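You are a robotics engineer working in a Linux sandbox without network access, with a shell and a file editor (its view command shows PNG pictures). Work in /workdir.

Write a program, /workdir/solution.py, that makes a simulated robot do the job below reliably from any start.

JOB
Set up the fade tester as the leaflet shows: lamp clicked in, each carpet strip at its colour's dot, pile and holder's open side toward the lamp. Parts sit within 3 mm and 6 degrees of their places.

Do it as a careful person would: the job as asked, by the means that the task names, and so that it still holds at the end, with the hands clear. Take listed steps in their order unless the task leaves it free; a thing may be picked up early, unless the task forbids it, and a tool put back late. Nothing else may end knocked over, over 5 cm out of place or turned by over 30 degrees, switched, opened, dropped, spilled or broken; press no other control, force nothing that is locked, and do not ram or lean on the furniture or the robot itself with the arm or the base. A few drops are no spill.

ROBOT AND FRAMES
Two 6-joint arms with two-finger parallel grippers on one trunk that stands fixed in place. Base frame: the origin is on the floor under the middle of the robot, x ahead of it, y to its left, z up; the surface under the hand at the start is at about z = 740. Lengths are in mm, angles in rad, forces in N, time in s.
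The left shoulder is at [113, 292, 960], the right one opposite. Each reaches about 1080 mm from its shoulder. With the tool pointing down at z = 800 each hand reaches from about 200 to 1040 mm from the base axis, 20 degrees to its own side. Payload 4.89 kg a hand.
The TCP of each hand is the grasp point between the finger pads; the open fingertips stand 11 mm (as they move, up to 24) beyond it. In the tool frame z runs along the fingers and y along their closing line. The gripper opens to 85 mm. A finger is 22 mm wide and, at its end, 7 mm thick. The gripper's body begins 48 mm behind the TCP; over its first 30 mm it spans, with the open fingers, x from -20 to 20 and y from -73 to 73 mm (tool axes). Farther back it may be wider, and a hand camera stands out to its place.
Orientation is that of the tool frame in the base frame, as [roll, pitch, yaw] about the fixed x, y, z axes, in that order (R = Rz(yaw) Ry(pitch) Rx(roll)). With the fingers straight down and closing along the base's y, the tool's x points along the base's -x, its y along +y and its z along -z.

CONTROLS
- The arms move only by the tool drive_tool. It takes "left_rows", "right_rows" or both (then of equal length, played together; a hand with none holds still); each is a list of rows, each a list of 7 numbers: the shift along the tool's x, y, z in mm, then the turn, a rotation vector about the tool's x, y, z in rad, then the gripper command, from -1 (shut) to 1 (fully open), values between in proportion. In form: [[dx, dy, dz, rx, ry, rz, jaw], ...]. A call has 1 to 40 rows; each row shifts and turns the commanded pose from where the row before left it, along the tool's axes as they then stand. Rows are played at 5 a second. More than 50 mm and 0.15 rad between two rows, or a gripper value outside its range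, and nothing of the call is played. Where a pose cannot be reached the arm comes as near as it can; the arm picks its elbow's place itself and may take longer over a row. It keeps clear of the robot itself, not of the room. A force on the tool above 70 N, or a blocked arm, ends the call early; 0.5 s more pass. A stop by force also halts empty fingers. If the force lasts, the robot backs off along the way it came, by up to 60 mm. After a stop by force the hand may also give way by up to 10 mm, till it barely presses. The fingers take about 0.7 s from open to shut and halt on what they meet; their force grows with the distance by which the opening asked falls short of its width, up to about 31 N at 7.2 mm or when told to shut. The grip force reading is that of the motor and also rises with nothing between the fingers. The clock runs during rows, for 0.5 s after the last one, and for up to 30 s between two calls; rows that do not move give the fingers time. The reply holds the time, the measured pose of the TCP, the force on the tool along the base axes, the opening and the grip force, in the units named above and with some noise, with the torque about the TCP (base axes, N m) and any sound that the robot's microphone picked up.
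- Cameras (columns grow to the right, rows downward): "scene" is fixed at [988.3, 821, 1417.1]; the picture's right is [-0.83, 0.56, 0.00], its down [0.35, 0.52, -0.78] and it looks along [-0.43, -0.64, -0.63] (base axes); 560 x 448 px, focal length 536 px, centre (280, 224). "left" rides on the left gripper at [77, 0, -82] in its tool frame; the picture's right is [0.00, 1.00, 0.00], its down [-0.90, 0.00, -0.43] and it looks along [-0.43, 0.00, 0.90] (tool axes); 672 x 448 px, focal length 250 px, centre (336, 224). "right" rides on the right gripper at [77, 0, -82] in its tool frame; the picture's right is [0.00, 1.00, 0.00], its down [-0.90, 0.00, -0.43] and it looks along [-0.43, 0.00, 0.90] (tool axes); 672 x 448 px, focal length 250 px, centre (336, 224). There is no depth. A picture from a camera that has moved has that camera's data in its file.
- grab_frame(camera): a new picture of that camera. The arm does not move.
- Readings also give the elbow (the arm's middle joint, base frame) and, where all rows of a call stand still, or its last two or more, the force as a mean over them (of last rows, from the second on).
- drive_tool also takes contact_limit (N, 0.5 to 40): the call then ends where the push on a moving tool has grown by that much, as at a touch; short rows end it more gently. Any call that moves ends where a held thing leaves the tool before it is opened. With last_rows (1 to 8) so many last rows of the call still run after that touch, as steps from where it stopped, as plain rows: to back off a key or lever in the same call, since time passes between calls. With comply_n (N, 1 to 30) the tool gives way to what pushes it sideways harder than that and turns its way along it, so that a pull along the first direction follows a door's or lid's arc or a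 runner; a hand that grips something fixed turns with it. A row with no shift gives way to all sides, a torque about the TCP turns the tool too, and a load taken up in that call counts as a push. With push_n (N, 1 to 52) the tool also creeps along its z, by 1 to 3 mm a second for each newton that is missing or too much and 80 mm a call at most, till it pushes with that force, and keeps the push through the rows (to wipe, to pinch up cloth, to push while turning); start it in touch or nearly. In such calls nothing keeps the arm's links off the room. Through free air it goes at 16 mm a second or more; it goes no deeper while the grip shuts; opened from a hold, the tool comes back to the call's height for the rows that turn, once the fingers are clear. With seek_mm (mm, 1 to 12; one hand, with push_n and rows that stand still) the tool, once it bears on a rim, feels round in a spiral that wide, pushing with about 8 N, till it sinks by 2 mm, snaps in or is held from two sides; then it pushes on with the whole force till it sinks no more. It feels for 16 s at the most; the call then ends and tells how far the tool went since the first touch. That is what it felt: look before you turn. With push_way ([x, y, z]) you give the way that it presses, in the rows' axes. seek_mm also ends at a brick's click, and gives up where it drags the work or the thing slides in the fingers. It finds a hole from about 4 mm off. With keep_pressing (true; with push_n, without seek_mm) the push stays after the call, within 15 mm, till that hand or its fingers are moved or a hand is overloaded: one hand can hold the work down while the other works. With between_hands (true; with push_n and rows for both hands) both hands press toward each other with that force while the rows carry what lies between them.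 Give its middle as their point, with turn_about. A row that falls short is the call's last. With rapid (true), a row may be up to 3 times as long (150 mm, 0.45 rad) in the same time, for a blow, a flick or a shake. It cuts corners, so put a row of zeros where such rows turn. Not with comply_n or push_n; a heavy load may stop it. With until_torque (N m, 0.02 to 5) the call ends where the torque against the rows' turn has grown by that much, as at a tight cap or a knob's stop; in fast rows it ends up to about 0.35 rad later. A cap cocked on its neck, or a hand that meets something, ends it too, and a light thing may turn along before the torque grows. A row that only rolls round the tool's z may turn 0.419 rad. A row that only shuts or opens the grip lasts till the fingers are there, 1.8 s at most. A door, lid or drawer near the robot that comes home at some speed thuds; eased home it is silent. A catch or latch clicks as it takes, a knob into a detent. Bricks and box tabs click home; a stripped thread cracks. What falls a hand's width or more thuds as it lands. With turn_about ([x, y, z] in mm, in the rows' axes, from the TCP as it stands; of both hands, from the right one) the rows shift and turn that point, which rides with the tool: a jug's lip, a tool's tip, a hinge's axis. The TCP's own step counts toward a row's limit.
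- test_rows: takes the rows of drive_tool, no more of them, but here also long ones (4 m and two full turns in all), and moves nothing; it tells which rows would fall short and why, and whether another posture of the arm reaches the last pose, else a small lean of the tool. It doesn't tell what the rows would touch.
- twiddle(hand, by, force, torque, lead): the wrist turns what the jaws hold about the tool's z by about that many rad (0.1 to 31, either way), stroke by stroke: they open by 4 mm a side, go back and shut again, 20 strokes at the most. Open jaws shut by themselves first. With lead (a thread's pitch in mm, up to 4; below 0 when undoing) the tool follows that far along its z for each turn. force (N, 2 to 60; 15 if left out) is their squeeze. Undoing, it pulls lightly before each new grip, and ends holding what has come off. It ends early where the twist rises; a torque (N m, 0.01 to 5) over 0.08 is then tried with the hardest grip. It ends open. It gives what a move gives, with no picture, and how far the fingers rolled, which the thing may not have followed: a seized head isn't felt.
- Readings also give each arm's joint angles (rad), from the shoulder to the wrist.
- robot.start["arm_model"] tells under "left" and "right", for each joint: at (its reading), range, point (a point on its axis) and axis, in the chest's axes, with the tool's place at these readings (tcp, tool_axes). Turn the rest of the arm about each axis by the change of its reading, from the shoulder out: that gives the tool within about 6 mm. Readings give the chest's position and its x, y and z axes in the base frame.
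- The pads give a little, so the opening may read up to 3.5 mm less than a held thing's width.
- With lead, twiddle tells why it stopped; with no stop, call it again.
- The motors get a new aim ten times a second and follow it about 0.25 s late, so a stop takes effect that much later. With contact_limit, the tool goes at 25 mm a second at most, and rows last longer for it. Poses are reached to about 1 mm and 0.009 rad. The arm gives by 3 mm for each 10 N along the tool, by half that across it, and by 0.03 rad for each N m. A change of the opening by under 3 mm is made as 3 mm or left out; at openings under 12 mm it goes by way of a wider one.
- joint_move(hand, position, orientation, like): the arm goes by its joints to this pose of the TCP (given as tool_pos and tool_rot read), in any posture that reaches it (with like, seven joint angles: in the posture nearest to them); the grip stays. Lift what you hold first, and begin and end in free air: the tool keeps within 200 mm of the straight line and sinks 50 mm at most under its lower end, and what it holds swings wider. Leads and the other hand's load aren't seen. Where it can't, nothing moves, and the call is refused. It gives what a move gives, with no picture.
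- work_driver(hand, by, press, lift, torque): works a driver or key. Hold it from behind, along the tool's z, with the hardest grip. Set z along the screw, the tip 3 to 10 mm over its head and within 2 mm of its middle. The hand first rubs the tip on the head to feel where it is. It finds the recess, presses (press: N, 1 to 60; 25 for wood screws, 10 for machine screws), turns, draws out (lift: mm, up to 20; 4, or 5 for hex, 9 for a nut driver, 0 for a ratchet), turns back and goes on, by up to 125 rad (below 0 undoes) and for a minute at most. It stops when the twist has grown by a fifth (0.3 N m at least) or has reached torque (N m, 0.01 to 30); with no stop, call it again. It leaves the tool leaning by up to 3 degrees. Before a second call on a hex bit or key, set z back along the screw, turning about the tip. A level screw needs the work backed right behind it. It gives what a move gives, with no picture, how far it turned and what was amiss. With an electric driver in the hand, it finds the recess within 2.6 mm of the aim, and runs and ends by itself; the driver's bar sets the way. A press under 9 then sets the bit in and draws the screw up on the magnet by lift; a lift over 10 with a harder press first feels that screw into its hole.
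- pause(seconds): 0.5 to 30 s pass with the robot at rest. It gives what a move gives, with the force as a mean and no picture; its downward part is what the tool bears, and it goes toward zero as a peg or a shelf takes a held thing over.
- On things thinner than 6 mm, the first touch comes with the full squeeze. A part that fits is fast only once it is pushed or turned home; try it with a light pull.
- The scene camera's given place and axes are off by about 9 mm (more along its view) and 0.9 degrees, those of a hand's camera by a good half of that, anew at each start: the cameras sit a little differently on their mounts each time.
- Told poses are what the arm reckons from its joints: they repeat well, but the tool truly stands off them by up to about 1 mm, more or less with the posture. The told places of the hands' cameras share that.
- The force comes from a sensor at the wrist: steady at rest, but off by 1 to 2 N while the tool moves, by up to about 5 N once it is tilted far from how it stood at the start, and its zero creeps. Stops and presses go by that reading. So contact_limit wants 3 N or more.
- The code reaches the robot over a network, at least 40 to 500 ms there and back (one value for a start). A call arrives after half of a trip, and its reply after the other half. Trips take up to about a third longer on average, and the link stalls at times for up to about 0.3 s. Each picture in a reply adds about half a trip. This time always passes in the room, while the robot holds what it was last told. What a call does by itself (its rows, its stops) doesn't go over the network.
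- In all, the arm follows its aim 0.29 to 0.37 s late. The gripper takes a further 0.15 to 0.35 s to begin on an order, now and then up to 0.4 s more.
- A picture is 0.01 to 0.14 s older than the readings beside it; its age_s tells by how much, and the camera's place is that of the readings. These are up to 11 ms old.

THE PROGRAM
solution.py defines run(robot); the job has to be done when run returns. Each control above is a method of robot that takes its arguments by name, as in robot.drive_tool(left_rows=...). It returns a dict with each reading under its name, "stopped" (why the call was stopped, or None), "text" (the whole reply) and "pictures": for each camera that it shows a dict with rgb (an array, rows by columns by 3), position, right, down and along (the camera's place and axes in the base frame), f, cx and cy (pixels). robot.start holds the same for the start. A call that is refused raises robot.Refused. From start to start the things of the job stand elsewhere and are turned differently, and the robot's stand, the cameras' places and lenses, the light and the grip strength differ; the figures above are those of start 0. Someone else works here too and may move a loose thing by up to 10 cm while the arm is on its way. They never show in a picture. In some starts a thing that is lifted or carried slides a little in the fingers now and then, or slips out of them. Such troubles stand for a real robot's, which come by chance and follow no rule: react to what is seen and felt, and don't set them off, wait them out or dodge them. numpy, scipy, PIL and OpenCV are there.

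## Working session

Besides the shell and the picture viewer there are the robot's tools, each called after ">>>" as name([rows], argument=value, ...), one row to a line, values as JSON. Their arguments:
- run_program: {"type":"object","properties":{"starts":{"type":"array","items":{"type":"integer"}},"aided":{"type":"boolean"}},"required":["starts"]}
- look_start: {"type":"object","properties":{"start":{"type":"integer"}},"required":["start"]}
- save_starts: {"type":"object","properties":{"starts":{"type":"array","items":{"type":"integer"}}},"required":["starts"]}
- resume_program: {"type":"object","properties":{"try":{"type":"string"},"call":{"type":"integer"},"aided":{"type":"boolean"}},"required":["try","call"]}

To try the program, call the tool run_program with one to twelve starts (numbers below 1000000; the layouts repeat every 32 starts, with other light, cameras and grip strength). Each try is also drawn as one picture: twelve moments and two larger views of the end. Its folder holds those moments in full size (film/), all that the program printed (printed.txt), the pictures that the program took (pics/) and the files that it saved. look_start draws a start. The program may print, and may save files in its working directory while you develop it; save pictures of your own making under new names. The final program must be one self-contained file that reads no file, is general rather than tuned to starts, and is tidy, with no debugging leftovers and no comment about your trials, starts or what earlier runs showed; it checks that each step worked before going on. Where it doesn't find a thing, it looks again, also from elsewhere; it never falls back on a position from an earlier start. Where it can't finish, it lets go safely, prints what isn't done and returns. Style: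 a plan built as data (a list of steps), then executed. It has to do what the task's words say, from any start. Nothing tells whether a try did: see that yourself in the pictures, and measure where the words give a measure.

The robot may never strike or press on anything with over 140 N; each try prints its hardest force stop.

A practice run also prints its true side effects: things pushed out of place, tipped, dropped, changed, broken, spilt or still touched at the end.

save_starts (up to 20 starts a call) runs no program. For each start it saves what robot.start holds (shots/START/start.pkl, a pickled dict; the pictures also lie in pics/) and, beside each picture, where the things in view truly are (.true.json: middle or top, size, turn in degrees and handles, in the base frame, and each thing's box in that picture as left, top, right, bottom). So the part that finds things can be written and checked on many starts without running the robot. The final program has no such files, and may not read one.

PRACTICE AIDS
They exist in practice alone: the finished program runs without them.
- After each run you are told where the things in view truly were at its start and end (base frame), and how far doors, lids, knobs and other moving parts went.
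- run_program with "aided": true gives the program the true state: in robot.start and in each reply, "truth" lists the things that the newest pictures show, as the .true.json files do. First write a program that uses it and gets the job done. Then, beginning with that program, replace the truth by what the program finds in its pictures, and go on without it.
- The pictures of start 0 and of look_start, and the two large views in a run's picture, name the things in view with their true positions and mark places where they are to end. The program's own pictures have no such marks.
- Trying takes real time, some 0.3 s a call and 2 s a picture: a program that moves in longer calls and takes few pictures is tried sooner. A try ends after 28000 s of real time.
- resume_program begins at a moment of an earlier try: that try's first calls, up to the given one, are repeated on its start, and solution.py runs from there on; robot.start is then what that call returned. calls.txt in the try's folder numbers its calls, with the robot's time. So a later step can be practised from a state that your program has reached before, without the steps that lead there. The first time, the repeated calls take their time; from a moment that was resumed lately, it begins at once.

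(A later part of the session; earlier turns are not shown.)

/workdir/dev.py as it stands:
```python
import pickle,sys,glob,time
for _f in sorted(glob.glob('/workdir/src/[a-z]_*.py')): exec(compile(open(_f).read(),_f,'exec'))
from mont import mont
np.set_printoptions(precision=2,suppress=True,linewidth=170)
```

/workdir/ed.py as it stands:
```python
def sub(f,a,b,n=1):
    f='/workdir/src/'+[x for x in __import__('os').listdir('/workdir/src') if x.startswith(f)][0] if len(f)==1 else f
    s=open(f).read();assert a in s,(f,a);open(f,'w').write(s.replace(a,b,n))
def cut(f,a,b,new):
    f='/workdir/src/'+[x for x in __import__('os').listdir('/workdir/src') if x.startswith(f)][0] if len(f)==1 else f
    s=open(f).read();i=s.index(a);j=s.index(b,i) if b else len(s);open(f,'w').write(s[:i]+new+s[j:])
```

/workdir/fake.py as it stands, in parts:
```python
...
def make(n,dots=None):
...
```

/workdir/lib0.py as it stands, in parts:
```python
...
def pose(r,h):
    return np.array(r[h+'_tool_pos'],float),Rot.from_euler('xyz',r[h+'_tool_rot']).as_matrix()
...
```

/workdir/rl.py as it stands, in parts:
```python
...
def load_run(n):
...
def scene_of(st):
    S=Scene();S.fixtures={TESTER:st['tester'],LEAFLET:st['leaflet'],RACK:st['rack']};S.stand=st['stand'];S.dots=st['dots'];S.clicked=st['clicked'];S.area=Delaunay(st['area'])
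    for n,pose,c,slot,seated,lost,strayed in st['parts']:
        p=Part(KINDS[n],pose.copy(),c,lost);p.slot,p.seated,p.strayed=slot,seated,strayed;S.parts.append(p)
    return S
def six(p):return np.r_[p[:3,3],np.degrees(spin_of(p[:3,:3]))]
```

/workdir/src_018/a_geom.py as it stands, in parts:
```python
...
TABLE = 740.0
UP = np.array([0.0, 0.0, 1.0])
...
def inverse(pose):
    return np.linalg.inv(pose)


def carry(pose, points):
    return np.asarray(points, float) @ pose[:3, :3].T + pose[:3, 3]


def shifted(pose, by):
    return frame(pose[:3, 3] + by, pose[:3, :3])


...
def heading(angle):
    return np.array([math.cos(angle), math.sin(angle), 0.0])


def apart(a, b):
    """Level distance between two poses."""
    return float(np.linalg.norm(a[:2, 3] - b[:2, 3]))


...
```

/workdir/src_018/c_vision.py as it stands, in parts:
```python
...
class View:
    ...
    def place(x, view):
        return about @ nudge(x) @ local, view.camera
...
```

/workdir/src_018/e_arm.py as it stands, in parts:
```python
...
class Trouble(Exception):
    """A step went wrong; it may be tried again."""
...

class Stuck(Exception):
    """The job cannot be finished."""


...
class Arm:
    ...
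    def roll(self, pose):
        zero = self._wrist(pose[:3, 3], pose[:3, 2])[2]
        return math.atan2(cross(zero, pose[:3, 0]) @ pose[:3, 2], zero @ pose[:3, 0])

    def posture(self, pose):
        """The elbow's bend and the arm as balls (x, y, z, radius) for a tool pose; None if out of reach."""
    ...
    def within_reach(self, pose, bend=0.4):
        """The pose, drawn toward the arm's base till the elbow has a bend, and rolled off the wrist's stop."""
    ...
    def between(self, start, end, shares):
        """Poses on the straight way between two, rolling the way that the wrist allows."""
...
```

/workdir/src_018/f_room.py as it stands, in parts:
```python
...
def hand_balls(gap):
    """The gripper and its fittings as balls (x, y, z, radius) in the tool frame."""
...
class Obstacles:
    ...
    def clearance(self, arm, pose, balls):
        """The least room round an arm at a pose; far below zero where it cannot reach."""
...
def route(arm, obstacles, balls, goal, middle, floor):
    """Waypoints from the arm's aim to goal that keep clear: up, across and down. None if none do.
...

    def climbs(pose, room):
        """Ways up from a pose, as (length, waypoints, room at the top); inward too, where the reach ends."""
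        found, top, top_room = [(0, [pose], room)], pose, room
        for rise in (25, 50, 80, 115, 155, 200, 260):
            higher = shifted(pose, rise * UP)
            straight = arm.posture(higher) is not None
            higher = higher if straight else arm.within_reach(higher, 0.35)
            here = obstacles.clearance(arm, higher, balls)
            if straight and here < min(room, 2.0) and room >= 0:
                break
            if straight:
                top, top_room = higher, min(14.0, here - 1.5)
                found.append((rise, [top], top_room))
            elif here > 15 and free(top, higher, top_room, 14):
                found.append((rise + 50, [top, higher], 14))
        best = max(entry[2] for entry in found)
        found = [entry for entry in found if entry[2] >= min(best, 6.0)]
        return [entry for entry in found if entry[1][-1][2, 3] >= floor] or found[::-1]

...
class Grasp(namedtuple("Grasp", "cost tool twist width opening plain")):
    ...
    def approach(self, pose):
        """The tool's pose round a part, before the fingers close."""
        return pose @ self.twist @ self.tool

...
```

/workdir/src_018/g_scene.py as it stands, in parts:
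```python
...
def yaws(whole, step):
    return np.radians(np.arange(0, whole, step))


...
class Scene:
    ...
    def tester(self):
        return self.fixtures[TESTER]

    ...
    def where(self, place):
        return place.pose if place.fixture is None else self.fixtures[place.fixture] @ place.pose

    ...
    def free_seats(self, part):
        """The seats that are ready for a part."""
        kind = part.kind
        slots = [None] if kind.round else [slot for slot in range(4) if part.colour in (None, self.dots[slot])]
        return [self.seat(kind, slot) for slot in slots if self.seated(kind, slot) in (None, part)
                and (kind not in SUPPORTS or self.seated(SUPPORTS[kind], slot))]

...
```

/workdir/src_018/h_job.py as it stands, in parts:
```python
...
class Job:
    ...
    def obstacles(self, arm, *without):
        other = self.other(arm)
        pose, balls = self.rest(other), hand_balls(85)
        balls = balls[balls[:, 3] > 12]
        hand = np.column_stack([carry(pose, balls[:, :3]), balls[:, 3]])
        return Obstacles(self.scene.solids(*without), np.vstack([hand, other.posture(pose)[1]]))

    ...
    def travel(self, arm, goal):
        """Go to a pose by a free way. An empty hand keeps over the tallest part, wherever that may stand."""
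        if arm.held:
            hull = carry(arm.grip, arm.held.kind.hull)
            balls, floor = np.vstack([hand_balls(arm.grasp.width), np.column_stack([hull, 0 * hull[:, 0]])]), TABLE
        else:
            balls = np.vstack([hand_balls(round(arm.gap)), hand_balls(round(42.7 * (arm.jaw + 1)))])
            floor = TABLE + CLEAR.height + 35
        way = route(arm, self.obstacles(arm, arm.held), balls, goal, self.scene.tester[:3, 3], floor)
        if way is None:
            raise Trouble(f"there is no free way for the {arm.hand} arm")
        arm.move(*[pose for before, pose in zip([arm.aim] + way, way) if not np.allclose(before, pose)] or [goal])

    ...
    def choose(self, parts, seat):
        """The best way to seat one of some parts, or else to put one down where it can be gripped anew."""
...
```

```bash
cd /workdir; cat src/g_scene.py; cat devhooks.py x_drop.py x_e.py build.sh
```

```text
# ---------------------------------------------------------------- what is on the table

# A place for a part: its pose in a fixture's frame (with no fixture, in the base frame), the
# heights over it at which the part's foot has to enter something, the tester's slot, and how
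# awkward it is to take the part from there again.
Place = namedtuple("Place", "fixture pose gates slot cost", defaults=(None, 0.0))

STOCK = (LAMP, AMBER, CLEAR, LID) + (HOLDER, HOOD) * 4
SUPPORTS = {LID: CLEAR, STRIP: HOLDER, HOOD: STRIP}
WELL_SEEN = 0.26


def yaws(whole, step):
    return np.radians(np.arange(0, whole, step))


def variants(kind, places, tool):
    """The places in each turn that is worth trying for a part held at a tool pose."""
    for place in places:
        poses = [place.pose]
        if place.gates[0]:
            poses = kind.alike(place.pose)
        elif kind.round and abs(place.pose[2, 2]) < 0.5:
            poses = [place.pose @ turned(z=-math.atan2(-tool[1, 2], -tool[0, 2]))]
        yield from (place._replace(pose=pose) for pose in poses)


class Scene:
    """Where the fixtures and the parts are, as far as the pictures have shown it."""

    def __init__(self):
        self.fixtures, self.parts, self.dots = {}, [], []
        self.stand = self.area = None
        self.clicked = False

    @property
    def tester(self):
        return self.fixtures[TESTER]

    @property
    def lost(self):
        return [part for part in self.parts if part.lost]

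    def seated(self, kind, slot):
        return next((part for part in self.parts if part.kind is kind and part.seated and part.slot == slot), None)

    def blockers(self, *without):
        """The things that may stand in a camera's way."""
        return ([(shape, pose) for shape, pose in self.fixtures.items() if shape not in without]
                + [(part.kind.shape, part.pose) for part in self.parts if not part.lost and part not in without])

    def solids(self, *without):
        solids = tester_solids(self.tester) + rack_solids(self.fixtures[RACK]) + leaflet_solids(self.fixtures[LEAFLET])
        solids += TRUNK
        if self.stand is not None:
            solids += stand_solids(self.stand)
        return solids + [solid for part in self.parts if not part.lost and part not in without for solid in part.solids]

    def room(self, part, pose):
        """The gap between a part in a pose and all else but the table; below zero where they overlap."""
        points = carry(pose, np.vstack([part.kind.hull, part.kind.centre]))
        return float(Obstacles(self.solids(part)).gaps(points).min())

    # ------------------------------------------------------------ places

    def where(self, place):
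        return place.pose if place.fixture is None else self.fixtures[place.fixture] @ place.pose

    def seat(self, kind, slot):
        pose = frame(kind.seat * UP)
        if slot is not None:
            pose = turned(z=slot * math.pi / 2) @ frame((SLOT_RADIUS, 0, 0)) @ pose
        return Place(TESTER, pose, [gate - kind.seat for gate in kind.gates], slot)

    def free_seats(self, part):
        """The seats that are ready for a part."""
        kind = part.kind
        slots = [None] if kind.round else [slot for slot in range(4) if part.colour in (None, self.dots[slot])]
        return [self.seat(kind, slot) for slot in slots if self.seated(kind, slot) in (None, part)
                and (kind not in SUPPORTS or self.seated(SUPPORTS[kind], slot))]

    def stores(self, part):
        """The free places in the rack or the stand, for a part that is kept there."""
        places = []
        if part.kind is STRIP:
            places = [Place(RACK, standing(x, 0, yaw, STRIP.foot), [21.2], None)
                      for x in RACK_PLACES for yaw in (0, math.pi)]
        elif part.kind is LAMP and self.stand is not None:
            places = [Place(None, self.stand @ frame(LAMP.foot * UP), [12.0], None)]
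        return [place for place in places
                if all(each is part or each.lost or apart(each.pose, self.where(place)) > 25 for each in self.parts)]

    def rests(self, part, lying=False):
        """Places to put a part down, upright or on its side."""
        kind, middle = part.kind, self.tester[:3, 3]
        if kind.foot and not lying:
            return self.stores(part)
        steps = np.arange(-400, 401, 10)
        spots = np.array([(middle[0] + x, middle[1] + y, TABLE + 10) for x in steps for y in steps])
        ring = [(25 if lying else 0) * heading(angle)[:2] for angle in yaws(360, 45)]
        spots = spots[(self.area.find_simplex(spots[:, None, :2] + ring) >= 0).all(1)]
        obstacles = Obstacles(self.solids(part))
        room = np.minimum(obstacles.gaps(spots), obstacles.gaps(spots + 90 * UP) - 25)
        merit = np.minimum(room, 75) - 0.15 * np.maximum(0, np.hypot(spots[:, 0], spots[:, 1]) - 680)
        ups = kind.sides() + [-UP] * (kind.height < 50) if lying else [UP]
        places = []
        for _ in range(9 if lying and kind.round else 5):
            spot = spots[merit.argmax()]
            merit[np.linalg.norm(spots - spot, axis=1) < (45 if lying and kind.round else 70)] = -1e3
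            poses = [shifted(kind.resting(up, yaw), spot * (1, 1, 0)) for up in ups for yaw in yaws(360, 30)]
            places += [Place(None, pose, [0.0], None) for pose in poses if self.room(part, pose) > 10]
        return places

    # ------------------------------------------------------------ finding

    def take_stock(self, views):
        """Find the leaflet, the rack and the parts. False if the pictures do not show the first two."""
        plan = Plan(views, self.tester[:3, 3], 500)
        leaflet = find_fixture(plan, LEAFLET, [standing(0, 0, yaw) @ turned(x=LEAFLET_SLOPE) for yaw in yaws(360, 2)],
                               (5, 5, 5, 0.03, 0.03, 0.03), {0: (100, 3), 1: (6, 2)})
        rack = find_rack(plan)
        if leaflet is None or rack is None:
            return False
        self.fixtures.update({LEAFLET: leaflet, RACK: rack})
        self.find_strips(views)
        self.parts += [Part(kind, self.tester, lost=True) for kind in STOCK]
        found = []
        for kind in dict.fromkeys(STOCK):
            poses = [kind.resting(UP, yaw, TABLE + kind.foot) for yaw in yaws(360 / (kind.turns or 360), 10)]
            lowest = TABLE + kind.foot + kind.height / 2
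            for _, pose in plan.likeliest(kind.shape, poses, STOCK.count(kind) + 5, lowest=lowest):
                value, pose = fit_and_judge(views, Part(kind, pose), pose, self.blockers(), upright=True)
                found.append((value - kind.sure, kind, pose))
        for lead, kind, pose in sorted(found, key=lambda entry: -entry[0]):
            part = next((part for part in self.lost if part.kind is kind), None)
            if part and lead > 0 and self.room(part, pose) > 0:
                part.pose, part.lost = pose, False
                if kind is LAMP:
                    self.stand = standing(*pose[:2, 3])
        on_table = [part.middle for part in self.parts] + list(carry(leaflet, [(-200, 0, 0), (200, 0, 0)]))
        self.area = Delaunay(np.array(on_table + [self.tester[:3, 3]])[:, :2])
        return True

    def find_strips(self, views):
        self.parts = [Part(STRIP, self.fixtures[RACK] @ frame((x, 0, STRIP.foot))) for x in RACK_PLACES]
        for part in self.parts:
            value, part.pose = fit_and_judge(views, part, part.pose, self.blockers(part), upright=True)
            part.lost = value < STRIP.sure - 0.06
        piles = {part: strip_colours(views, part.pose, self.blockers(part))[0] for part in self.parts if not part.lost}
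        piles = {part: colours for part, colours in piles.items() if len(colours)}
        names = dict(zip(piles, name_hues([hue(colours) for colours in piles.values()])))
        others = [name for name in HUES if name not in names.values()]
        for part in self.parts:
            part.lost, part.colour = part not in names, names.get(part) or others.pop()

    def search(self, views, middle, strictness):
        """Look for the lost parts round a place. The best find so far counts if it is clear enough."""
        if any(part.kind is STRIP for part in self.lost) and self.missing(views, RACK, self.fixtures[RACK], RACK):
            rack = find_rack(Plan(views, middle, 240))
            self.fixtures[RACK] = self.fixtures[RACK] if rack is None else rack
        for part in self.lost:
            part.hunches = [hunch for hunch in part.hunches if self.at_rest(part, hunch[1], 4)]
            part.hunches += self.finds(views, middle, part)
            value, pose, seat = part.hunch
            if value > strictness * part.kind.sure:
                part.confirmed = np.linalg.norm(carry(pose, part.kind.centre) - part.middle) < 3
                part.pose, part.lost = pose, False
                if seat and (part.kind is not LAMP or self.clicked):
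                    part.seated, part.slot = True, seat.slot

    def finds(self, views, middle, part):
        """Where a part may be, as (evidence, pose, seat): in a seat, flat on a face, or leaning and perched."""
        kind, blockers = part.kind, self.blockers(part)
        plan, found = Plan([view.without(blockers) for view in views], middle, 240), []
        for place in self.free_seats(part) + self.stores(part):
            value, pose = fit_and_judge(views, part, self.where(place), blockers, upright=True)
            error = inverse(self.where(place)) @ pose
            if np.linalg.norm(error[:3, 3]) < 3:
                home = place.fixture is TESTER and (kind.turns != 1 or error[0, 0] > 0)
                found.append((value + 0.04, pose, place if home else None))
            perched = shifted(self.where(place), place.gates[-1] * UP)
            perched = sweep(views, kind.shape, perched, {0: (9, 1.5), 1: (9, 1.5)}, blockers)
            value, pose = fit_and_judge(views, part, perched, blockers, upright=True, free=True)
            if abs(pose[2, 3] - perched[2, 3]) < 4:
                found.append((value - 0.04, pose, None))
        flat = [UP] + [-UP] * (not kind.reversible) + kind.sides()
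        for ups, floors, free in ((flat, (0, 8, 29, DECK - TABLE, DECK - TABLE + 12), False),
                                  (flat, range(15, 150, 10), True), (slants(kind), range(0, 70, 10), True)):
            if max((entry[0] for entry in found), default=0) > kind.sure + 0.12:
                break
            guesses = resting_guesses(plan, kind, ups, floors, 3 if len(ups) > 6 else 6)
            for guess in [guess for guess in guesses if self.at_rest(part, guess, 12)][:12]:
                guess = sweep(plan.views, kind.shape, guess, {0: (9, 1), 1: (9, 1), 5: (0.08, 0.04)}, blockers,
                              frame(carry(guess, kind.centre)), stay=0.02)
                value, pose = fit_and_judge(plan.views, part, guess, blockers, free=free)
                if self.at_rest(part, pose, 4):
                    found.append((value - 0.04 * free, pose, None))
        return found

    def at_rest(self, part, pose, slack):
        """Whether a part could lie so: inside nothing, and borne by the table or by something else."""
        room, over = self.room(part, pose), part.kind.lowest(pose) - TABLE
        flat = np.abs(pose[2, :3]).max() > 0.98 or (part.kind.round and abs(pose[2, 2]) < 0.2)
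        return min(room, over) > -slack and (room < 4 + slack or (over < slack and (flat or part.kind is LID)))

    def missing(self, views, shape, pose, thing):
        """Whether the pictures show a thing's place well, and the thing is not there."""
        blockers = self.blockers(thing)
        value, count = evidence(views, shape, pose, blockers)
        if value > 0.15 or count < 0.4 * len(shape.edges(np.array([200.0, 200.0, 400.0]))[0]):
            return False
        pose = refine(views, shape, pose, (2, 2, 1, 0, 0, 0.03), blockers)
        return evidence(views, shape, pose, blockers)[0] < 0.1

    def check(self, views, *without):
        """Mark the parts as lost that near pictures show to be gone."""
        for part in self.parts:
            near = [view for view in views if np.linalg.norm(view.camera[:3, 3] - part.middle) < 380]
            if not (part.lost or part.confirmed or part in without) and self.missing(near, part.kind.shape, part.pose, part):
                part.lose()

    # ------------------------------------------------------------ measuring from near by

    def sight_fixture(self, view, shape):
        """Take a fixture's pose afresh from a picture; what is seated on it goes along."""
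        before, blockers = self.fixtures[shape], self.blockers(shape)
        pose = sweep([view], shape, before, {0: (5, 1), 1: (5, 1), 2: (1, 1)}, blockers)
        pose = refine([view], shape, pose, (2, 2, 0.7, 0, 0, 0.004), blockers)
        if evidence([view], shape, pose, blockers)[0] < 0.22:
            return False
        self.move_fixture(shape, pose)
        return True

    def move_fixture(self, shape, pose):
        for part in self.parts:
            if part.seated and shape is TESTER:
                part.pose = pose @ inverse(self.tester) @ part.pose
        self.fixtures[shape] = pose

    def sight_loose(self, view, part):
        """Fit a loose part near where it was last seen. True if it is there, and the same way round."""
        kind, blockers = part.kind, self.blockers(part)
        upright = part.pose[2, 2] > 0.99
        ranges = {0: (5, 0.7), 1: (5, 0.7)} if kind.round and upright else {0: (5, 1), 1: (5, 1), 5: (0.16, 0.04)}
        pose = sweep([view], kind.shape, part.pose, ranges, blockers, frame(part.middle))
        value, pose = fit_and_judge([view], part, pose, blockers, lead=0.04, upright=upright and not part.strayed)
        if value < (0.6 * kind.sure if part.confirmed else WELL_SEEN):
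            part.lose()
            return False
        same = np.linalg.norm(spin_of(part.pose[:3, :3].T @ pose[:3, :3])) < 1
        part.pose = pose
        return same

    def aim_for(self, view, kind, place):
        """The pose in which a part has to go down, from what it goes into or onto."""
        target = self.where(place)
        support = self.seated(SUPPORTS.get(kind), place.slot) if place.fixture is TESTER else None
        if support is None:
            return target
        below = support.kind
        support.pose = refine([view], below.shape, support.pose, (1, 1, 0.3, 0.005, 0.01, 0.02), self.blockers(support))
        top = carry(support.pose, below.height * UP)
        turn = 0.0 if kind.round else wrap(2 * (yaw_of(support.pose) - yaw_of(target))) / 2
        return standing(top[0], top[1], yaw_of(target) + turn, target[2, 3])

    def sight_put(self, view, part, place):
        """Check a part that has just been let go. True if it stands in its place."""
        kind, blockers, target = part.kind, self.blockers(part), self.where(place)
        pose = sweep([view], kind.shape, target, {0: (4, 1), 1: (4, 1)}, blockers, frame(target[:3, 3]))
        part.pose = refine([view], kind.shape, pose, (1, 1, 1, 0.005, 0.01, 0.03), blockers)
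        error = inverse(target) @ part.pose
        near = np.linalg.norm(carry(error, kind.centre) - kind.centre) < 4 and error[2, 2] > math.cos(0.1)
        return near and evidence([view], kind.shape, part.pose, blockers)[0] > 0.7 * kind.sure




# ================================================================ dev hooks
import pickle as _pk, time as _tm, traceback as _tb, functools as _ft, sys as _sys
_LOG=open('log.txt','w');_REC=[];_VIEWS=[];_JOB=[None];_CUR={'t':0,'n':0}
np.set_printoptions(precision=2,suppress=True,linewidth=200)
_LIM=dict(troubles=14,same=3,t=1700)
class _Abort(Exception):pass
def _log(*a): print('%6.1f'%_CUR['t'],*a,file=_LOG,flush=True)
def _six(p): return np.r_[p[:3,3],np.degrees(spin_of(p[:3,:3]))]
def _state(j):
    s=j.scene
    return dict(mounts={k:v.copy() for k,v in j.mounts.items()},tester=s.fixtures.get(TESTER),leaflet=s.fixtures.get(LEAFLET),rack=s.fixtures.get(RACK),stand=s.stand,dots=s.dots,clicked=s.clicked,
        area=None if s.area is None else s.area.points.copy(),bias={h:a.bias for h,a in j.arms.items()},working=j.working and j.working.hand,
        parts=[(p.kind.name,p.pose.copy(),p.colour,p.slot,p.seated,p.lost,p.strayed) for p in s.parts],
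        held={h:(s.parts.index(a.held),a.grip.copy(),a.grasp.width) for h,a in j.arms.items() if a.held})
_look=Job.look
def _look2(self,arm):
    v=_look(self,arm);v.index=len(_REC);_CUR['n']+=1
    _VIEWS.append(v if len(_VIEWS)<16 else None);_REC.append(dict(told=v.told,hand=arm.hand,tool=arm.pose.copy(),gap=arm.gap,by=_sys._getframe(1).f_code.co_name,state=_state(self),t=_CUR['t'],call=_CUR['n']));_log('look',v.index,arm.hand,_REC[-1]['by'],'call',_CUR['n'])
    return v
Job.look=_look2
_tr=Job.take_reply
def _tr2(self,reply):
    _tr(self,reply);_CUR['t']=reply['time'];_CUR['n']+=1
    if reply['time']>_LIM['t']:raise _Abort('time')
    if reply['stopped'] and 'as was asked' not in reply['stopped']:_log('   STOPPED',reply['stopped'])
    for l in reply['text'].splitlines():
        if not l.startswith(('time','left','right','chest','stopped')):_log('   TEXT',l)
Job.take_reply=_tr2
_feel=Arm.feel
def _feel2(self,way,limit,*a,**k):
    r=_feel(self,way,limit,*a,**k);j=_JOB[0]
    h=(inverse(j.scene.tester)@self.pose@self.grip)[:3,3] if self.held else self.pose[:3,3]
    _log('   feel',np.round(way,1),limit,'touch' if r else 'free',h,'F',self.force,'gap',self.gap);return r
Arm.feel=_feel2
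_ref=refine
def refine(views,shape,pose,spread,blockers=(),about=None,*a_,**k):
    r=_ref(views,shape,pose,spread,blockers,about,*a_,**k);f=_sys._getframe(1)
    while f.f_code.co_name in ('fit_part','fit_and_judge','<listcomp>'):f=f.f_back
    by=f.f_code.co_name
    if len(views)==1 and hasattr(views[0],'index') and (by in Job.__dict__ or by in Scene.__dict__):
        a=pose if about is None else about;e=evidence(views,shape,r,blockers)
        _log('   fit',by,'d',_six(inverse(a)@r@inverse(pose)@a),'at',r[:3,3],'ev %.2f %d'%e)
        _REC[views[0].index].setdefault('fits',[]).append((by,views[0].edges(shape,r,blockers)[2]))
    return r
_sh=Job.sight_held
def _sh2(self,arm,view):
    g=arm.grip.copy();_sh(self,arm,view);p=arm.held;top=frame(carry(g,p.kind.height*UP))
    _log('   held d',_six(inverse(top)@arm.grip@inverse(g)@top),'ev %.2f %d'%evidence([view],p.kind.shape,p.pose,self.scene.blockers(p)))
    _REC[view.index].setdefault('fits',[]).append(('held',view.edges(p.kind.shape,p.pose,self.scene.blockers(p))[2]))
Job.sight_held=_sh2
def _d(x):
    if isinstance(x,(Kind,Part)):return x.name
    if isinstance(x,Arm):return x.hand
    if isinstance(x,Grasp):return 'grasp(w%.0f c%.1f tilt%.0f)'%(x.width,x.cost,math.degrees(math.acos(np.clip(-x.tool[2,2],-1,1))))
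    if isinstance(x,Place):return 'place(%s %s %s)'%('T' if x.fixture is TESTER else 'R' if x.fixture else '-',x.pose[:3,3],x.slot)
    if isinstance(x,Step):return describe(x)
    if isinstance(x,np.ndarray):return x[:3,3] if x.shape==(4,4) else x
    return '..' if isinstance(x,list) else x
def _wrap(name):
    f=getattr(Job,name)
    @_ft.wraps(f)
    def g(self,*a,**k):
        _log(name,*map(_d,a))
        try:return f(self,*a,**k)
        except (Trouble,Stuck) as e:
            _log('TROUBLE in',name,e)
            if not getattr(e,'seen',0):
                e.seen=1;_CUR['troubles']=_CUR.get('troubles',0)+1;k=str(e);_CUR[k]=_CUR.get(k,0)+1
                if _CUR['troubles']>_LIM['troubles'] or ('slipped' not in k and _CUR[k]>=_LIM['same']+3*('no way' in k)):raise _Abort(k)
            raise
    setattr(Job,name,g)
for _n in 'fit take put look_round find_lost look_about click inspect withdraw'.split():_wrap(_n)
_lose=Part.lose
def _lose2(self):_log('   LOST',self.name,self.middle,'by',_sys._getframe(1).f_code.co_name);_lose(self)
Part.lose=_lose2
def _after(name):
    f=getattr(Scene,name)
    def g(self,*a,**k):
        was=self.lost;t=_tm.process_time();r=f(self,*a,**k);_log(name,r,'cpu %.1f'%(_tm.process_time()-t))
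        for p in was or self.parts:_log('     ',p.name,'LOST' if p.lost else '',p.middle,'up',p.pose[2,:3],'yaw %.0f'%math.degrees(yaw_of(p.pose)),'seated' if p.seated else '','ev %.2f %d'%evidence(a[0],p.kind.shape,p.pose,self.blockers(p)))
        return r
    setattr(Scene,name,g)
_after('take_stock');_after('search')
_init=Job.__init__
def _init2(self,robot):_JOB[0]=self;_init(self,robot)
Job.__init__=_init2
_run=run
def run(robot):
    t0=_tm.process_time()
    try:_run(robot)
    except Exception:_tb.print_exc(file=_LOG);print('EXC',_tb.format_exc()[-300:])
    for r,v in zip(_REC,_VIEWS):
        if v:r['told']=v.told
    j=_JOB[0];_log('END cpu',_tm.process_time()-t0,'pics',len(_REC),'calls',_CUR.get('n'))
    _pk.dump(dict(rec=_REC,end=_state(j),start={k:v for k,v in robot.start.items() if k!='pictures'}),open('rec.pkl','wb'))


# ---- dev: forced drops
import random as _rnd
_SEED=0;_ONLY=None;_P=1.0;_ROWS=13
_DROP={}
_LIM.update(troubles=45,same=4,t=4000)
_mv=Arm.move
def _mv2(self,*wps,**k):
    by=_sys._getframe(1).f_code.co_name;p=self.held
    if 'rs' not in _DROP:_DROP['rs']=_rnd.Random(_SEED+int(self.robot.start['left_tool_pos'][0]*10))
    if p and by=='travel' and not getattr(p,'dropped',0) and not p.strayed and (_ONLY is None or p.kind.name in _ONLY):
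      p.dropped=1
      if _DROP['rs'].random()<_P:
        poses=[]
        for a,b in zip((self.aim,*wps),wps):poses+=self.line(a,b,45.)
        n=_DROP['rs'].randrange(max(1,min(_ROWS,len(poses)-1)));some=(poses+poses[-1:]*4)[:n+3]
        steps=[inverse(a)@b for a,b in zip([self.aim]+some,some)]
        rows=[[*map(float,s[:3,3]),*map(float,spin_of(s[:3,:3])),self.jaw if i<n else min(1.,(self.gap+14)/42.7-1)] for i,s in enumerate(steps)]
        reply=self.robot.drive_tool(**{self.hand+'_rows':rows});self.jaw=rows[-1][-1];self.on_reply(reply);self.aim=self.pose.copy()
        _log('   FORCED DROP',p.name,p.middle);self.held=None;p.lose()
        raise Surprise(f"the {p.name} slipped out of the fingers")
    return _mv(self,*wps,**k)
Arm.move=_mv2
_gf=Job.look
def _gf2(self,arm):
    g=self.robot.grab_frame
    class _R:
        def grab_frame(s,**k):
            r=g(**k);_DROP['truth']=r.get('truth');return r
    rb=self.robot;self.robot=_R()
    try:v=_look(self,arm)
    finally:self.robot=rb
    v.index=len(_REC);_CUR['n']+=1
    _VIEWS.append(v if len(_VIEWS)<16 else None);_REC.append(dict(told=v.told,hand=arm.hand,tool=arm.pose.copy(),gap=arm.gap,by=_sys._getframe(1).f_code.co_name,state=_state(self),t=_CUR['t'],call=_CUR['n'],truth=_DROP['truth']));_log('look',v.index,arm.hand,_REC[-1]['by'],'call',_CUR['n'])
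    return v
Job.look=_gf2
_SKIP=set();_done=Job.done
Job.done=lambda self,step:step in _SKIP or _done(self,step)
_la=Job.look_about;_fl=Job.find_lost
def _la2(self,*a):
    _DROP['looks']=_DROP.get('looks',0)+1
    if _sys._getframe(1).f_code.co_name=='find_lost' and _DROP['looks']>7:raise _Abort('not found')
    return _la(self,*a)
def _fl2(self):_DROP['looks']=0;_fl(self)
Job.look_about=_la2;Job.find_lost=_fl2
_co=Job.carry_out
def _co2(self,plan):
    for _ in range(4):
        try:return _co(self,plan)
        except (Stuck,_Abort) as e:
            if str(e)=='time':raise
            st=next(s for s in plan if not self.done(s));print('GIVE UP',describe(st),e);_log('GIVE UP',describe(st),e)
            for k in list(_CUR):
                if k not in('t','n'):del _CUR[k]
            _SKIP.update(s for s in plan[plan.index(st):] if s.colour==st.colour and (st.colour or s==st))
            self.let_down();self.scene.parts=[p for p in self.scene.parts if not p.lost]
Job.carry_out=_co2

PLAN=[s for s in PLAN if s.kind in (HOLDER,STRIP,HOOD,None)]
_ROWS=8;_SEED=3;_P=0.7
#!/bin/bash
cd /workdir
cat src/[a-z]_*.py > solution.py
if [ "$1" != final ]; then cat devhooks.py >> solution.py; for f in "$@"; do cat $f >> solution.py; done; fi
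python3 -m py_compile solution.py
```

```bash
cd /workdir; grep -n "red" runs/022_start7/log.txt | head -40; cat rl.py t37.py t38.py fake.py
```

```text
20:  68.6       red strip  [ 783.28 -278.28  795.91] up [-0. -0.  1.] yaw -90  ev 0.47 2095
35:  68.6 fit the holder at the red dot
73: 172.3    STOPPED stopped in row 5 (right hand): the held thing left the tool; the commanded pose is now the measured one
119: 274.0 fit the strip at the red dot
120: 274.0 take right red strip grasp(w39 c0.0 tilt0)
126: 291.6    FORCED DROP red strip [ 651.14 -241.74  943.98]
127: 291.6    LOST red strip [ 651.14 -241.74  943.98] by _mv2
128: 291.6 TROUBLE in put the red strip slipped out of the fingers
129: 291.6 TROUBLE in fit the red strip slipped out of the fingers
137: 310.8       red strip  [ 746.03 -254.93  759.27] up [-0.97  0.16 -0.15] yaw -42  ev 0.43 813
138: 310.8 fit the strip at the red dot
139: 310.8 take left red strip grasp(w39 c14.1 tilt93)
153: 360.4 GIVE UP the strip at the red dot there is no free way for the left arm
154: 360.4    LOST red strip [ 744.12 -255.    789.38] by let_down
from dev import *
import json
def load_run(n):
    run=glob.glob(f'/workdir/runs/{int(n):03d}_*')[0] if str(n).isdigit() else '/workdir/runs/%03d_start%s'%(int(n.split('/')[0]),n.split('/')[1])
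    D=pickle.load(open(run+'/rec.pkl','rb'));R=D['rec']
    F=[f for f in sorted(glob.glob(run+'/pics/*.png'),key=lambda f:int(f.split('/')[-1].split('_')[0])) if '/000_' not in f];F=F[len(F)-len(R):]
    M=D['end']['mounts']
    def view(i):
        p=json.load(open(F[i][:-3]+'json'));p['rgb']=cv2.imread(F[i])[...,::-1]
        v=View(R[i]['hand'],p,M,R[i]['tool'],R[i]['gap']);v.rgb=p['rgb'];v.index=i
        if 'told' in R[i]:v.told=R[i]['told']
        return v
    return D,R,view
def dimfit(views,mk,p0,spread,pose_of,reaches=(3,2,1.5,1.2,1.0),blockers=()):
    "mk(p)->Shape, pose_of(p)->pose; p dict"
    keys=list(p0);x=np.array([p0[k] for k in keys],float);x0=x.copy();sp=np.array([spread.get(k,1.) for k in keys]);D=lambda x:dict(zip(keys,x))
    for reach in reaches:
        J=[];m=[];w=[]
        sh=mk(D(x));pose=pose_of(D(x));alts=[(mk(D(x+1e-7*s)),pose_of(D(x+1e-7*s))) for s in np.diag(sp)]
        for v in views:
            eye=carry(inverse(pose),v.camera[:3,3]);P,T=sh.edges(eye);keep=v.shows(carry(pose,P),blockers)
            if keep.sum()<8:continue
            px=v.project(P[keep],pose);n=unit(v.project((P+T)[keep],pose)-px)[:,::-1]*(1,-1);way,tr=v.nearest_edges(px,n,reach)
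            J.append(np.array([1e7*((v.project(s.edges(carry(inverse(q),v.camera[:3,3]))[0][keep],q)-px)*n).sum(1) for s,q in alts]).T);m.append(way);w.append(tr)
        J=np.vstack(J);m=np.concatenate(m);tr=np.concatenate(w);st=np.zeros(len(x))
        for _ in range(5):
            w=tr/(1+((m-J@st)/(0.4*reach))**2)**2;st=np.linalg.solve(J.T@(J*w[:,None])+np.eye(len(x)),J.T@(w*m)-(x-x0)/sp)
        x=x+st*sp
    return {k:round(float(v),3) for k,v in D(x).items()}
def zoom(v,shape,pose,size=450,blockers=(),draw=True):
    px=v.edges(shape,pose,blockers)[2]
    if not len(px):return np.zeros((size,size,3),np.uint8)
    c=(px.min(0)+px.max(0))/2;h=max(np.ptp(px,axis=0).max()/2+12,30);sc=size/2/h
    M=np.array([[sc,0,size/2-sc*c[0]],[0,sc,size/2-sc*c[1]]]);im=cv2.warpAffine(v.rgb[...,::-1].copy(),M,(size,size),flags=cv2.INTER_CUBIC);im=(255*(im/255.)**0.7).astype(np.uint8)
    for p in (px@M[:,:2].T+M[:,2]) if draw else []: cv2.circle(im,(int(p[0]*8),int(p[1]*8)),6,(0,255,0),-1,cv2.LINE_AA,3)
    cv2.putText(im,str(v.index),(4,14),0,.5,(0,255,255),1);return im
KINDS={k.name:k for k in (LAMP,AMBER,CLEAR,LID,HOLDER,STRIP,HOOD)}
def scene_of(st):
    S=Scene();S.fixtures={TESTER:st['tester'],LEAFLET:st['leaflet'],RACK:st['rack']};S.stand=st['stand'];S.dots=st['dots'];S.clicked=st['clicked'];S.area=Delaunay(st['area'])
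    for n,pose,c,slot,seated,lost,strayed in st['parts']:
        p=Part(KINDS[n],pose.copy(),c,lost);p.slot,p.seated,p.strayed=slot,seated,strayed;S.parts.append(p)
    return S
def six(p):return np.r_[p[:3,3],np.degrees(spin_of(p[:3,:3]))]
from fake import *
import dev
from rl import six
_r=dev.route
def r2(arm,ob,balls,goal,middle,floor):
    w=_r(arm,ob,balls,goal,middle,floor)
    if w is None:
        start=arm.aim
        half=arm.between(start,goal,[.5])[0];roll=arm.roll(half)
        for height in (0,70):
          for place in [half[:3, 3] - 120 * unit((half[:3, 3] - arm.base) * (1, 1, 0))] + [middle + 170 * heading(k * math.pi / 4) for k in range(8)]:
            position = np.array([*place[:2], max(start[2, 3], goal[2, 3], 940) + height])
            via = pointing_down(position, 0);via = via @ turned(z=roll - arm.roll(via))
            c=ob.clearance(arm,via,balls)
            if c<14:continue
            f=lambda a,b:[int(ob.clearance(arm,p,balls)) for p in arm.between(a,b,np.linspace(0,1,9))]
            print(position,f(shifted(start,25*UP),via),f(via,shifted(goal,50*UP)))
    return w
dev.route=r2
for n in map(int,sys.argv[1:]):
    j=make(n);j.out=[]
    print(j.scene.tester[:3,3])
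    j.carry_out([s for s in PLAN if s.kind in (LAMP,AMBER,CLEAR,LID,HOLDER)]);print(' '.join(j.out))
# planner on recorded states: t38.py RUN/START idx...
from rl import *
import fake
def info(j,w):
    a=w.grasp.approach(w.source);p=w.part;ax=carry(inverse(w.grasp.tool),np.linspace(0,p.kind.height,100)[:,None]*UP)
    bite=np.max(fingertip(w.grasp.width)-ax[np.abs(ax[:,0])<11,2],initial=-9)
    return '%s cost %.0f/%.0f open %d z %s y %s at %.0f room %.1f bite %.1f twist %s -> %s'%(w.arm.hand,w.cost,w.grasp.cost,w.grasp.opening,a[:3,2],a[:3,1],carry(w.grasp.tool,(0,0,fingertip(w.grasp.width)))[2],j.obstacles(w.arm,p).clearance(w.arm,a,w.grasp.balls),bite,six(w.grasp.twist)[3:],('T' if w.place.fixture is TESTER else 'up %.1f'%w.place.pose[2,2]))
if __name__=='__main__':
  D,R,view=load_run(sys.argv[1])
  for i in map(int,sys.argv[2:]):
    j=fake.make(int(sys.argv[1].split('/')[1])%32);j.scene=S=scene_of(R[i]['state']);j.out=[]
    p=[p for p in S.parts if p.strayed and not p.seated][0];t=time.time()
    for k in range(3):
        w=j.choose([p],S.free_seats(p)[0]);print(i,p.name,info(j,w),'%.0fs'%(time.time()-t));w.arm.shunned.append((w.arm,w.grasp.approach(w.source)))
from dev import *
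L=pickle.load(open('/workdir/layouts.pkl','rb'));LEAF=pickle.load(open('/workdir/leaf.pkl','rb'))
K={'strip holder':HOLDER,'black hood':HOOD,'amber filter sleeve':AMBER,'clear filter sleeve':CLEAR,'lamp lid':LID,'lamp tube':LAMP}
class Fake:
    class Refused(Exception):pass
    def __init__(s,n):
        s.start=pickle.load(open(f'/workdir/shots/{n}/start.pkl','rb'));s.r={k:v for k,v in s.start.items() if k.startswith(('left','right'))};s.rows=0
        s.p={h:frame(s.r[h+'_tool_pos'],Rotation.from_euler('xyz',s.r[h+'_tool_rot']).as_matrix()) for h in HANDS}
    def drive_tool(s,left_rows=None,right_rows=None,**k):
        h='left' if left_rows else 'right'
        for r in left_rows or right_rows:
            assert np.linalg.norm(r[:3])<=50 and np.linalg.norm(r[3:6])<=.15,r
            s.p[h]=s.p[h]@nudge(r[:6]);s.rows+=1
        s.r.update({h+'_tool_pos':s.p[h][:3,3].copy(),h+'_tool_rot':Rotation.from_matrix(s.p[h][:3,:3]).as_euler('xyz'),'stopped':None,'text':''})
        a=s.job.arms[h];s.r[h+'_finger_gap']=a.grasp.width if a.held else 42.7*(r[6]+1)
        return s.r
def make(n,dots=None):
    rb=Fake(n);j=rb.job=Job(rb);S=j.scene;_,x,y,yaw=L[n][0];S.fixtures[TESTER]=standing(x,y+4,np.radians(yaw),DECK)
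    for t in L[n][1]:
        k=K.get(t['name'],STRIP);S.parts.append(Part(k,standing(*t['centre'][:2],math.radians(t['yaw']+90),TABLE+k.foot),t['name'].split()[0] if k is STRIP else None))
        if k is LAMP:S.stand=standing(*t['centre'][:2])
    st=[p for p in S.parts if p.kind is STRIP];S.fixtures[RACK]=standing(*np.mean([p.pose[:2,3] for p in st],0),yaw_of(st[0].pose))
    a=np.radians(-135-yaw);S.fixtures[LEAFLET]=LEAF.get(n,standing(x,y,a)@frame((70,200,0))@turned(x=LEAFLET_SLOPE))
    while n not in LEAF and min(Obstacles(leaflet_solids(S.fixtures[LEAFLET])).gaps(carry(p.pose,p.kind.hull)).min() for p in S.parts)<20:S.fixtures[LEAFLET]=shifted(S.fixtures[LEAFLET],10*heading(a+np.pi/2))
    S.area=Delaunay([p.middle[:2] for p in S.parts]+[(x,y)]+list(carry(S.fixtures[LEAFLET],[(-200,0,0),(200,0,0)])[:,:2]));S.dots=dots or list(np.random.RandomState(n).permutation(list(HUES)))
    for a in j.arms.values():a.move(j.rest(a))
    j.working=j.arms['right'];return j
def tilt(g):return round(math.degrees(math.acos(np.clip(-g.tool[2,2],-1,1))))
def take(self,arm,part,grasp):
    self.use(arm);arm.grasp=grasp;arm.open_to(grasp.opening);tool=grasp.approach(part.pose)
    self.travel(arm,shifted(tool,45*way_out(tool)));arm.move(tool);arm.held,arm.grip=part,inverse(grasp.tool);arm.move(shifted(arm.aim,30*UP))
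    self.out.append(f"{part.kind.name[:4]}:{arm.hand[0]}{tilt(grasp) or ''}{'n' if not part.kind.round and grasp.width<20 else ''}{'X' if grasp.twist[0,0]<1 else ''}{'t' if grasp.opening-grasp.width<15 else ''}")
def put(self,arm,place):
    part=arm.held;T=self.scene.where(place);self.travel(arm,shifted(T,(place.gates[0]+28)*UP)@inverse(arm.grip));arm.move(T@inverse(arm.grip));arm.let_go()
    part.seated,part.slot=place.fixture is TESTER,place.slot
    if not part.seated:self.out[-1]+='>STAGE'
Job.take,Job.put=take,put
def _insp(self,_):self.look=lambda a:0;self.out.append('views%d'%len(self.look_about(self.scene.tester[:3,3])));self.inspected=True
Job.inspect=_insp
```

```bash
cd /workdir; sed -n 119,175p runs/022_start7/log.txt
```

```text
 274.0 fit the strip at the red dot
 274.0 take right red strip grasp(w39 c0.0 tilt0)
 281.4 look 33 right take call 123
 281.4    fit sight_loose d [ 0.39  0.27 -0.22  0.    0.   -0.16] at [ 783.66 -278.01  748.18] ev 0.44 140
 281.4    fit sight_loose d [-1.13 -0.09  0.05 -0.    0.   -5.46] at [ 782.53 -278.1   748.23] ev 0.22 148
 285.2    feel [ -0.  -0. -36.] 5 free [ 783.79 -278.23  845.07] F [-0.3 -0.3 -0.1] gap 58.2
 289.0 put right place(T [ -0.   -64.05  14.5 ] 3)
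 291.6    FORCED DROP red strip [ 651.14 -241.74  943.98]
 291.6    LOST red strip [ 651.14 -241.74  943.98] by _mv2
 291.6 TROUBLE in put the red strip slipped out of the fingers
 291.6 TROUBLE in fit the red strip slipped out of the fingers
 295.5 find_lost
 295.5 look_about [ 651.14 -241.74  943.98] 0.0
 297.3 look 34 right look_about call 132
 301.8 look 35 right look_about call 134
 306.4 look 36 right look_about call 136
 310.8 look 37 right look_about call 138
 310.8 search None cpu 18.7
 310.8       red strip  [ 746.03 -254.93  759.27] up [-0.97  0.16 -0.15] yaw -42  ev 0.43 813
 310.8 fit the strip at the red dot
 310.8 take left red strip grasp(w39 c14.1 tilt93)
 351.7 look 38 left take call 141
 351.7    fit sight_loose d [ 0.25  0.03  0.31  0.   -0.    0.43] at [ 791.01 -250.61  766.93] ev 0.26 248
 351.7    fit sight_loose d [ 0.17 -0.07 -0.42  0.   -0.   -1.49] at [ 791.27 -251.89  766.51] ev 0.29 175
 356.7    feel [  0.4  -4.8 -35.7] 5 free [ 739.15 -252.95  775.94] F [0.7 0.6 0.7] gap 51.2
 360.4 put left place(- [505.02   6.85 745.5 ] None)
 360.4 TROUBLE in put there is no free way for the left arm
 360.4 TROUBLE in fit there is no free way for the left arm
 360.4 put left place(- [528.77  13.21 745.5 ] None)
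 360.4 TROUBLE in put there is no free way for the left arm
 360.4 put left place(- [552.52   6.85 745.5 ] None)
 360.4 TROUBLE in put there is no free way for the left arm
 360.4 put left place(- [487.63 -10.54 745.5 ] None)
 360.4 TROUBLE in put there is no free way for the left arm
 360.4 GIVE UP the strip at the red dot there is no free way for the left arm
 360.4    LOST red strip [ 744.12 -255.    789.38] by let_down
 368.6    feel [ -0.  -0. -44.] 5 touch [  96.12 -175.27  -16.99] F [1.1 0.6 1.7] gap 39.7
 372.5 fit the strip at the blue dot
 372.5 take right blue strip grasp(w39 c0.0 tilt0)
 385.8 look 39 right take call 152
 385.8    fit sight_loose d [ 0.3   0.39 -0.42  0.   -0.    0.52] at [ 782.41 -161.84  747.72] ev 0.46 140
 385.8    fit sight_loose d [-1.05 -0.84 -0.01  0.   -0.   -0.09] at [ 781.37 -162.68  747.71] ev 0.23 179
 389.6    feel [ -0.  -0. -36.] 5 free [ 782.91 -161.43  845.23] F [ 0.1 -0.3  0.2] gap 58.9
 393.6 put right place(T [64.05  0.   14.5 ] 0)
 395.4    FORCED DROP blue strip [ 775.23 -161.22  832.82]
 395.4    LOST blue strip [ 775.23 -161.22  832.82] by _mv2
 395.4 TROUBLE in put the blue strip slipped out of the fingers
 395.4 TROUBLE in fit the blue strip slipped out of the fingers
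 399.0 find_lost
 399.0 look_about [ 775.23 -161.22  832.82] 0.0
 402.6 look 40 right look_about call 161
 407.0 look 41 right look_about call 163
 411.6 look 42 right look_about call 165
 416.0 look 43 right look_about call 167
 416.0 search None cpu 45.0
 416.0       blue strip LOST [ 775.23 -161.22  832.82] up [-0. -0.  1.] yaw -100  ev 0.04 1113
 416.0 look_about [ 746.51 -256.11  760.51] 0.25
```

```bash
cd /workdir; cat > t45.py <<'E'
from rl import *
import fake,dev
D,R,view=load_run('22/7')
j=fake.make(7);j.scene=S=scene_of(R[38]['state']);j.out=[]
p=[p for p in S.parts if p.strayed and not p.seated][0]
w=j.choose([p],S.free_seats(p)[0]);print(w.arm.hand,w.cost,w.grasp.cost,w.place.pose[:3,3])
arm=w.arm;p.pose=w.source
tool=w.grasp.approach(w.source);arm.grasp=w.grasp
arm.aim=arm.pose=shifted(tool,30*UP);arm.held=p;arm.grip=inverse(w.grasp.tool)
hull = carry(arm.grip, arm.held.kind.hull)
balls= np.vstack([hand_balls(arm.grasp.width), np.column_stack([hull, 0 * hull[:, 0]])])
ob=j.obstacles(arm,p)
goal=shifted(S.where(w.place),28*UP)@inverse(arm.grip)
print(six(arm.aim),arm.aim[:3,2],arm.roll(arm.aim),six(goal),goal[:3,2],arm.roll(goal),S.tester[:3,3],arm.base)
for r in (-30,0,10,25,50,80,115,155,200):
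    q=shifted(arm.aim,r*UP);po=arm.posture(q)
    print(r,ob.clearance(arm,q,balls),po and po[0],ob.clearance(arm,shifted(goal,r*UP),balls))
print(route(arm,ob,balls,goal,S.tester[:3,3],TABLE))
for r in (0,25,50,80,115):
  print([int(ob.clearance(arm,q,balls)) for q in arm.between(shifted(arm.aim,r*UP),shifted(goal,80*UP),np.linspace(0,1,15))])
E
python3 t45.py
```

```text
left 55.68458212086311 14.14194557906766 [505.02   6.85 745.5 ]
[ 740.52 -253.1   805.83  172.14    7.67    9.75] [ 0.12 -0.12 -0.99] 2.418250200444635 [530.12 -36.63 790.84  88.84 153.88  -2.06] [ 0.02 -0.04 -1.  ] 0.49004290296560615 [ 598.77 -194.29  783.84] [ 59.9 420.1 959.9]
-30 -3.242318819151194 0.29170115941784475 -0.41959612734717666
0 4.226394856403058 0.25669234169628763 22.064165999009035
10 4.473834484397003 0.23891565199428078 22.064146590745935
25 -1000.0 None 23.88848775812244
50 -1000.0 None 40.66282359562168
80 -1000.0 None 49.558169380832105
115 -1000.0 None 59.92876813943111
155 -1000.0 None 88.80683829593727
200 -1000.0 None 128.62251538983435
None
[4, -4, -2, -5, -11, -16, -12, -9, -12, 0, -2, 0, 12, 30, 49]
[-1000, -2, -2, -5, -8, -10, -12, -9, -12, 0, -2, 0, 12, 30, 49]
[-1000, -2, 0, -5, -8, -10, -12, -8, -5, 0, -2, 0, 12, 30, 49]
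[-1000, 15, 6, 5, 7, 5, 4, 5, 6, 5, 2, 1, 12, 30, 49]
[-1000, 40, 35, 32, 32, 27, 24, 22, 21, 18, 12, 9, 14, 30, 49]
```

```bash
cd /workdir; cat >> t45.py <<'E'
top=arm.aim
for r in (25,50,80,115,155,200):
  h=arm.within_reach(shifted(top,r*UP),0.35)
  print(r,h[:3,3]-top[:3,3],[round(ob.clearance(arm,q,balls),1) for q in arm.between(top,h,np.linspace(0,1,9))])
E
python3 t45.py | tail -6
```

```text
25 [-14.22  14.06  25.  ] [4.2, 2.6, 0.9, -0.9, -2.7, -4.5, -5.3, -4.3, -2.5]
50 [-14.22  14.06  50.  ] [4.2, 2.7, 0.9, -0.9, -2.7, -4.5, -5.3, -4.3, -2.5]
80 [-14.22  14.06  80.  ] [4.2, 2.7, 0.9, -0.9, -2.7, -3.1, 5.6, 14.1, 18.7]
115 [-28.44  28.13 115.  ] [4.2, 0.9, -2.7, -5.3, 3.4, 15.0, 16.9, 28.4, 42.1]
155 [-28.44  28.13 155.  ] [4.2, 0.9, -2.7, 4.0, 18.2, 26.9, 43.7, 62.4, 81.3]
200 [-42.66  42.19 200.  ] [4.2, -0.9, -4.1, 16.5, 28.5, 52.0, 76.4, 101.1, 126.4]
```

```bash
cd /workdir; cat ed.py; rm -rf src_022; cp -r src src_022; python3 - <<'E'
from ed import *
cut('f','    def climbs(pose, room):','        best = max(entry[2] for entry in found)','''    def slanting(start, step):
        """The roomiest pose a step higher that is still within reach."""
        def merit(end):
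            bend = (arm.posture(end) or [0])[0]
            rooms = [obstacles.clearance(arm, pose, balls) for pose in arm.between(start, end, (0.33, 0.67, 1))]
            return min(*rooms, 14) + 0.1 * min(rooms[-1], 30) + 20 * min(bend, 0.4)
        return max((shifted(start, step * (UP + share * heading(angle)))
                    for share in (0.3, 0.8) for angle in yaws(360, 30)), key=merit)

    def climbs(pose, room):
        """Ways up from a pose, as (length, waypoints, room at the top); they slant where the reach ends."""
        found = [(0, [pose], room)]
        for step in (25, 25, 30, 35, 40, 45, 60):
            length, way, _ = found[-1]
            higher = shifted(way[-1], step * UP)
            higher = higher if arm.posture(higher) else slanting(way[-1], step)
            here, aside = obstacles.clearance(arm, higher, balls), apart(higher, pose)
            if here < min(room, 2.0) and (room >= 0 or aside):
                break
            length += step + apart(higher, way[-1])
            found.append((length, [*way, higher] if aside else [higher], min(14.0, here - 1.5)))
''')
sub('e','''class Stuck(Exception):''','''class Blocked(Trouble):
    """An arm has no free way to where it should go."""


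class Stuck(Exception):''')
sub('h','''raise Trouble(f"there is no free way''','''raise Blocked(f"there is no free way''')
E
grep -n "def yaws" src/*; sed -n 88,112p src/f_room.py
```

```text
def sub(f,a,b,n=1):
    f='/workdir/src/'+[x for x in __import__('os').listdir('/workdir/src') if x.startswith(f)][0] if len(f)==1 else f
    s=open(f).read();assert a in s,(f,a);open(f,'w').write(s.replace(a,b,n))
def cut(f,a,b,new):
    f='/workdir/src/'+[x for x in __import__('os').listdir('/workdir/src') if x.startswith(f)][0] if len(f)==1 else f
    s=open(f).read();i=s.index(a);j=s.index(b,i) if b else len(s);open(f,'w').write(s[:i]+new+s[j:])
src/g_scene.py:13:def yaws(whole, step):
            here, aside = obstacles.clearance(arm, higher, balls), apart(higher, pose)
            if here < min(room, 2.0) and (room >= 0 or aside):
                break
            length += step + apart(higher, way[-1])
            found.append((length, [*way, higher] if aside else [higher], min(14.0, here - 1.5)))
        best = max(entry[2] for entry in found)
        found = [entry for entry in found if entry[2] >= min(best, 6.0)]
        return [entry for entry in found if entry[1][-1][2, 3] >= floor] or found[::-1]

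    starts, goals = climbs(start, need[0]), climbs(goal, need[1])
    pairs = sorted(itertools.product(starts, goals), key=lambda pair: pair[0][0] + pair[1][0])
    for (_, up, first), (_, down, last) in pairs:
        if free(up[-1], down[-1], first, last):
            return [*up, *down[::-1], goal]
    half = arm.between(start, goal, [0.5])[0]
    roll = arm.roll(half)
    for height in (0, 70, 150):
        for place in [half[:3, 3] - 120 * unit((half[:3, 3] - arm.base) * (1, 1, 0))] + \
                     [middle + 170 * heading(k * math.pi / 4) for k in range(8)]:
            position = np.array([*place[:2], max(start[2, 3], goal[2, 3], 940) + height])
            via = pointing_down(position, 0)
            via = via @ turned(z=roll - arm.roll(via))
            if obstacles.clearance(arm, via, balls) < 14:
                continue
            up = next((up for _, up, first in starts if free(up[-1], via, first, 14)), None)
```

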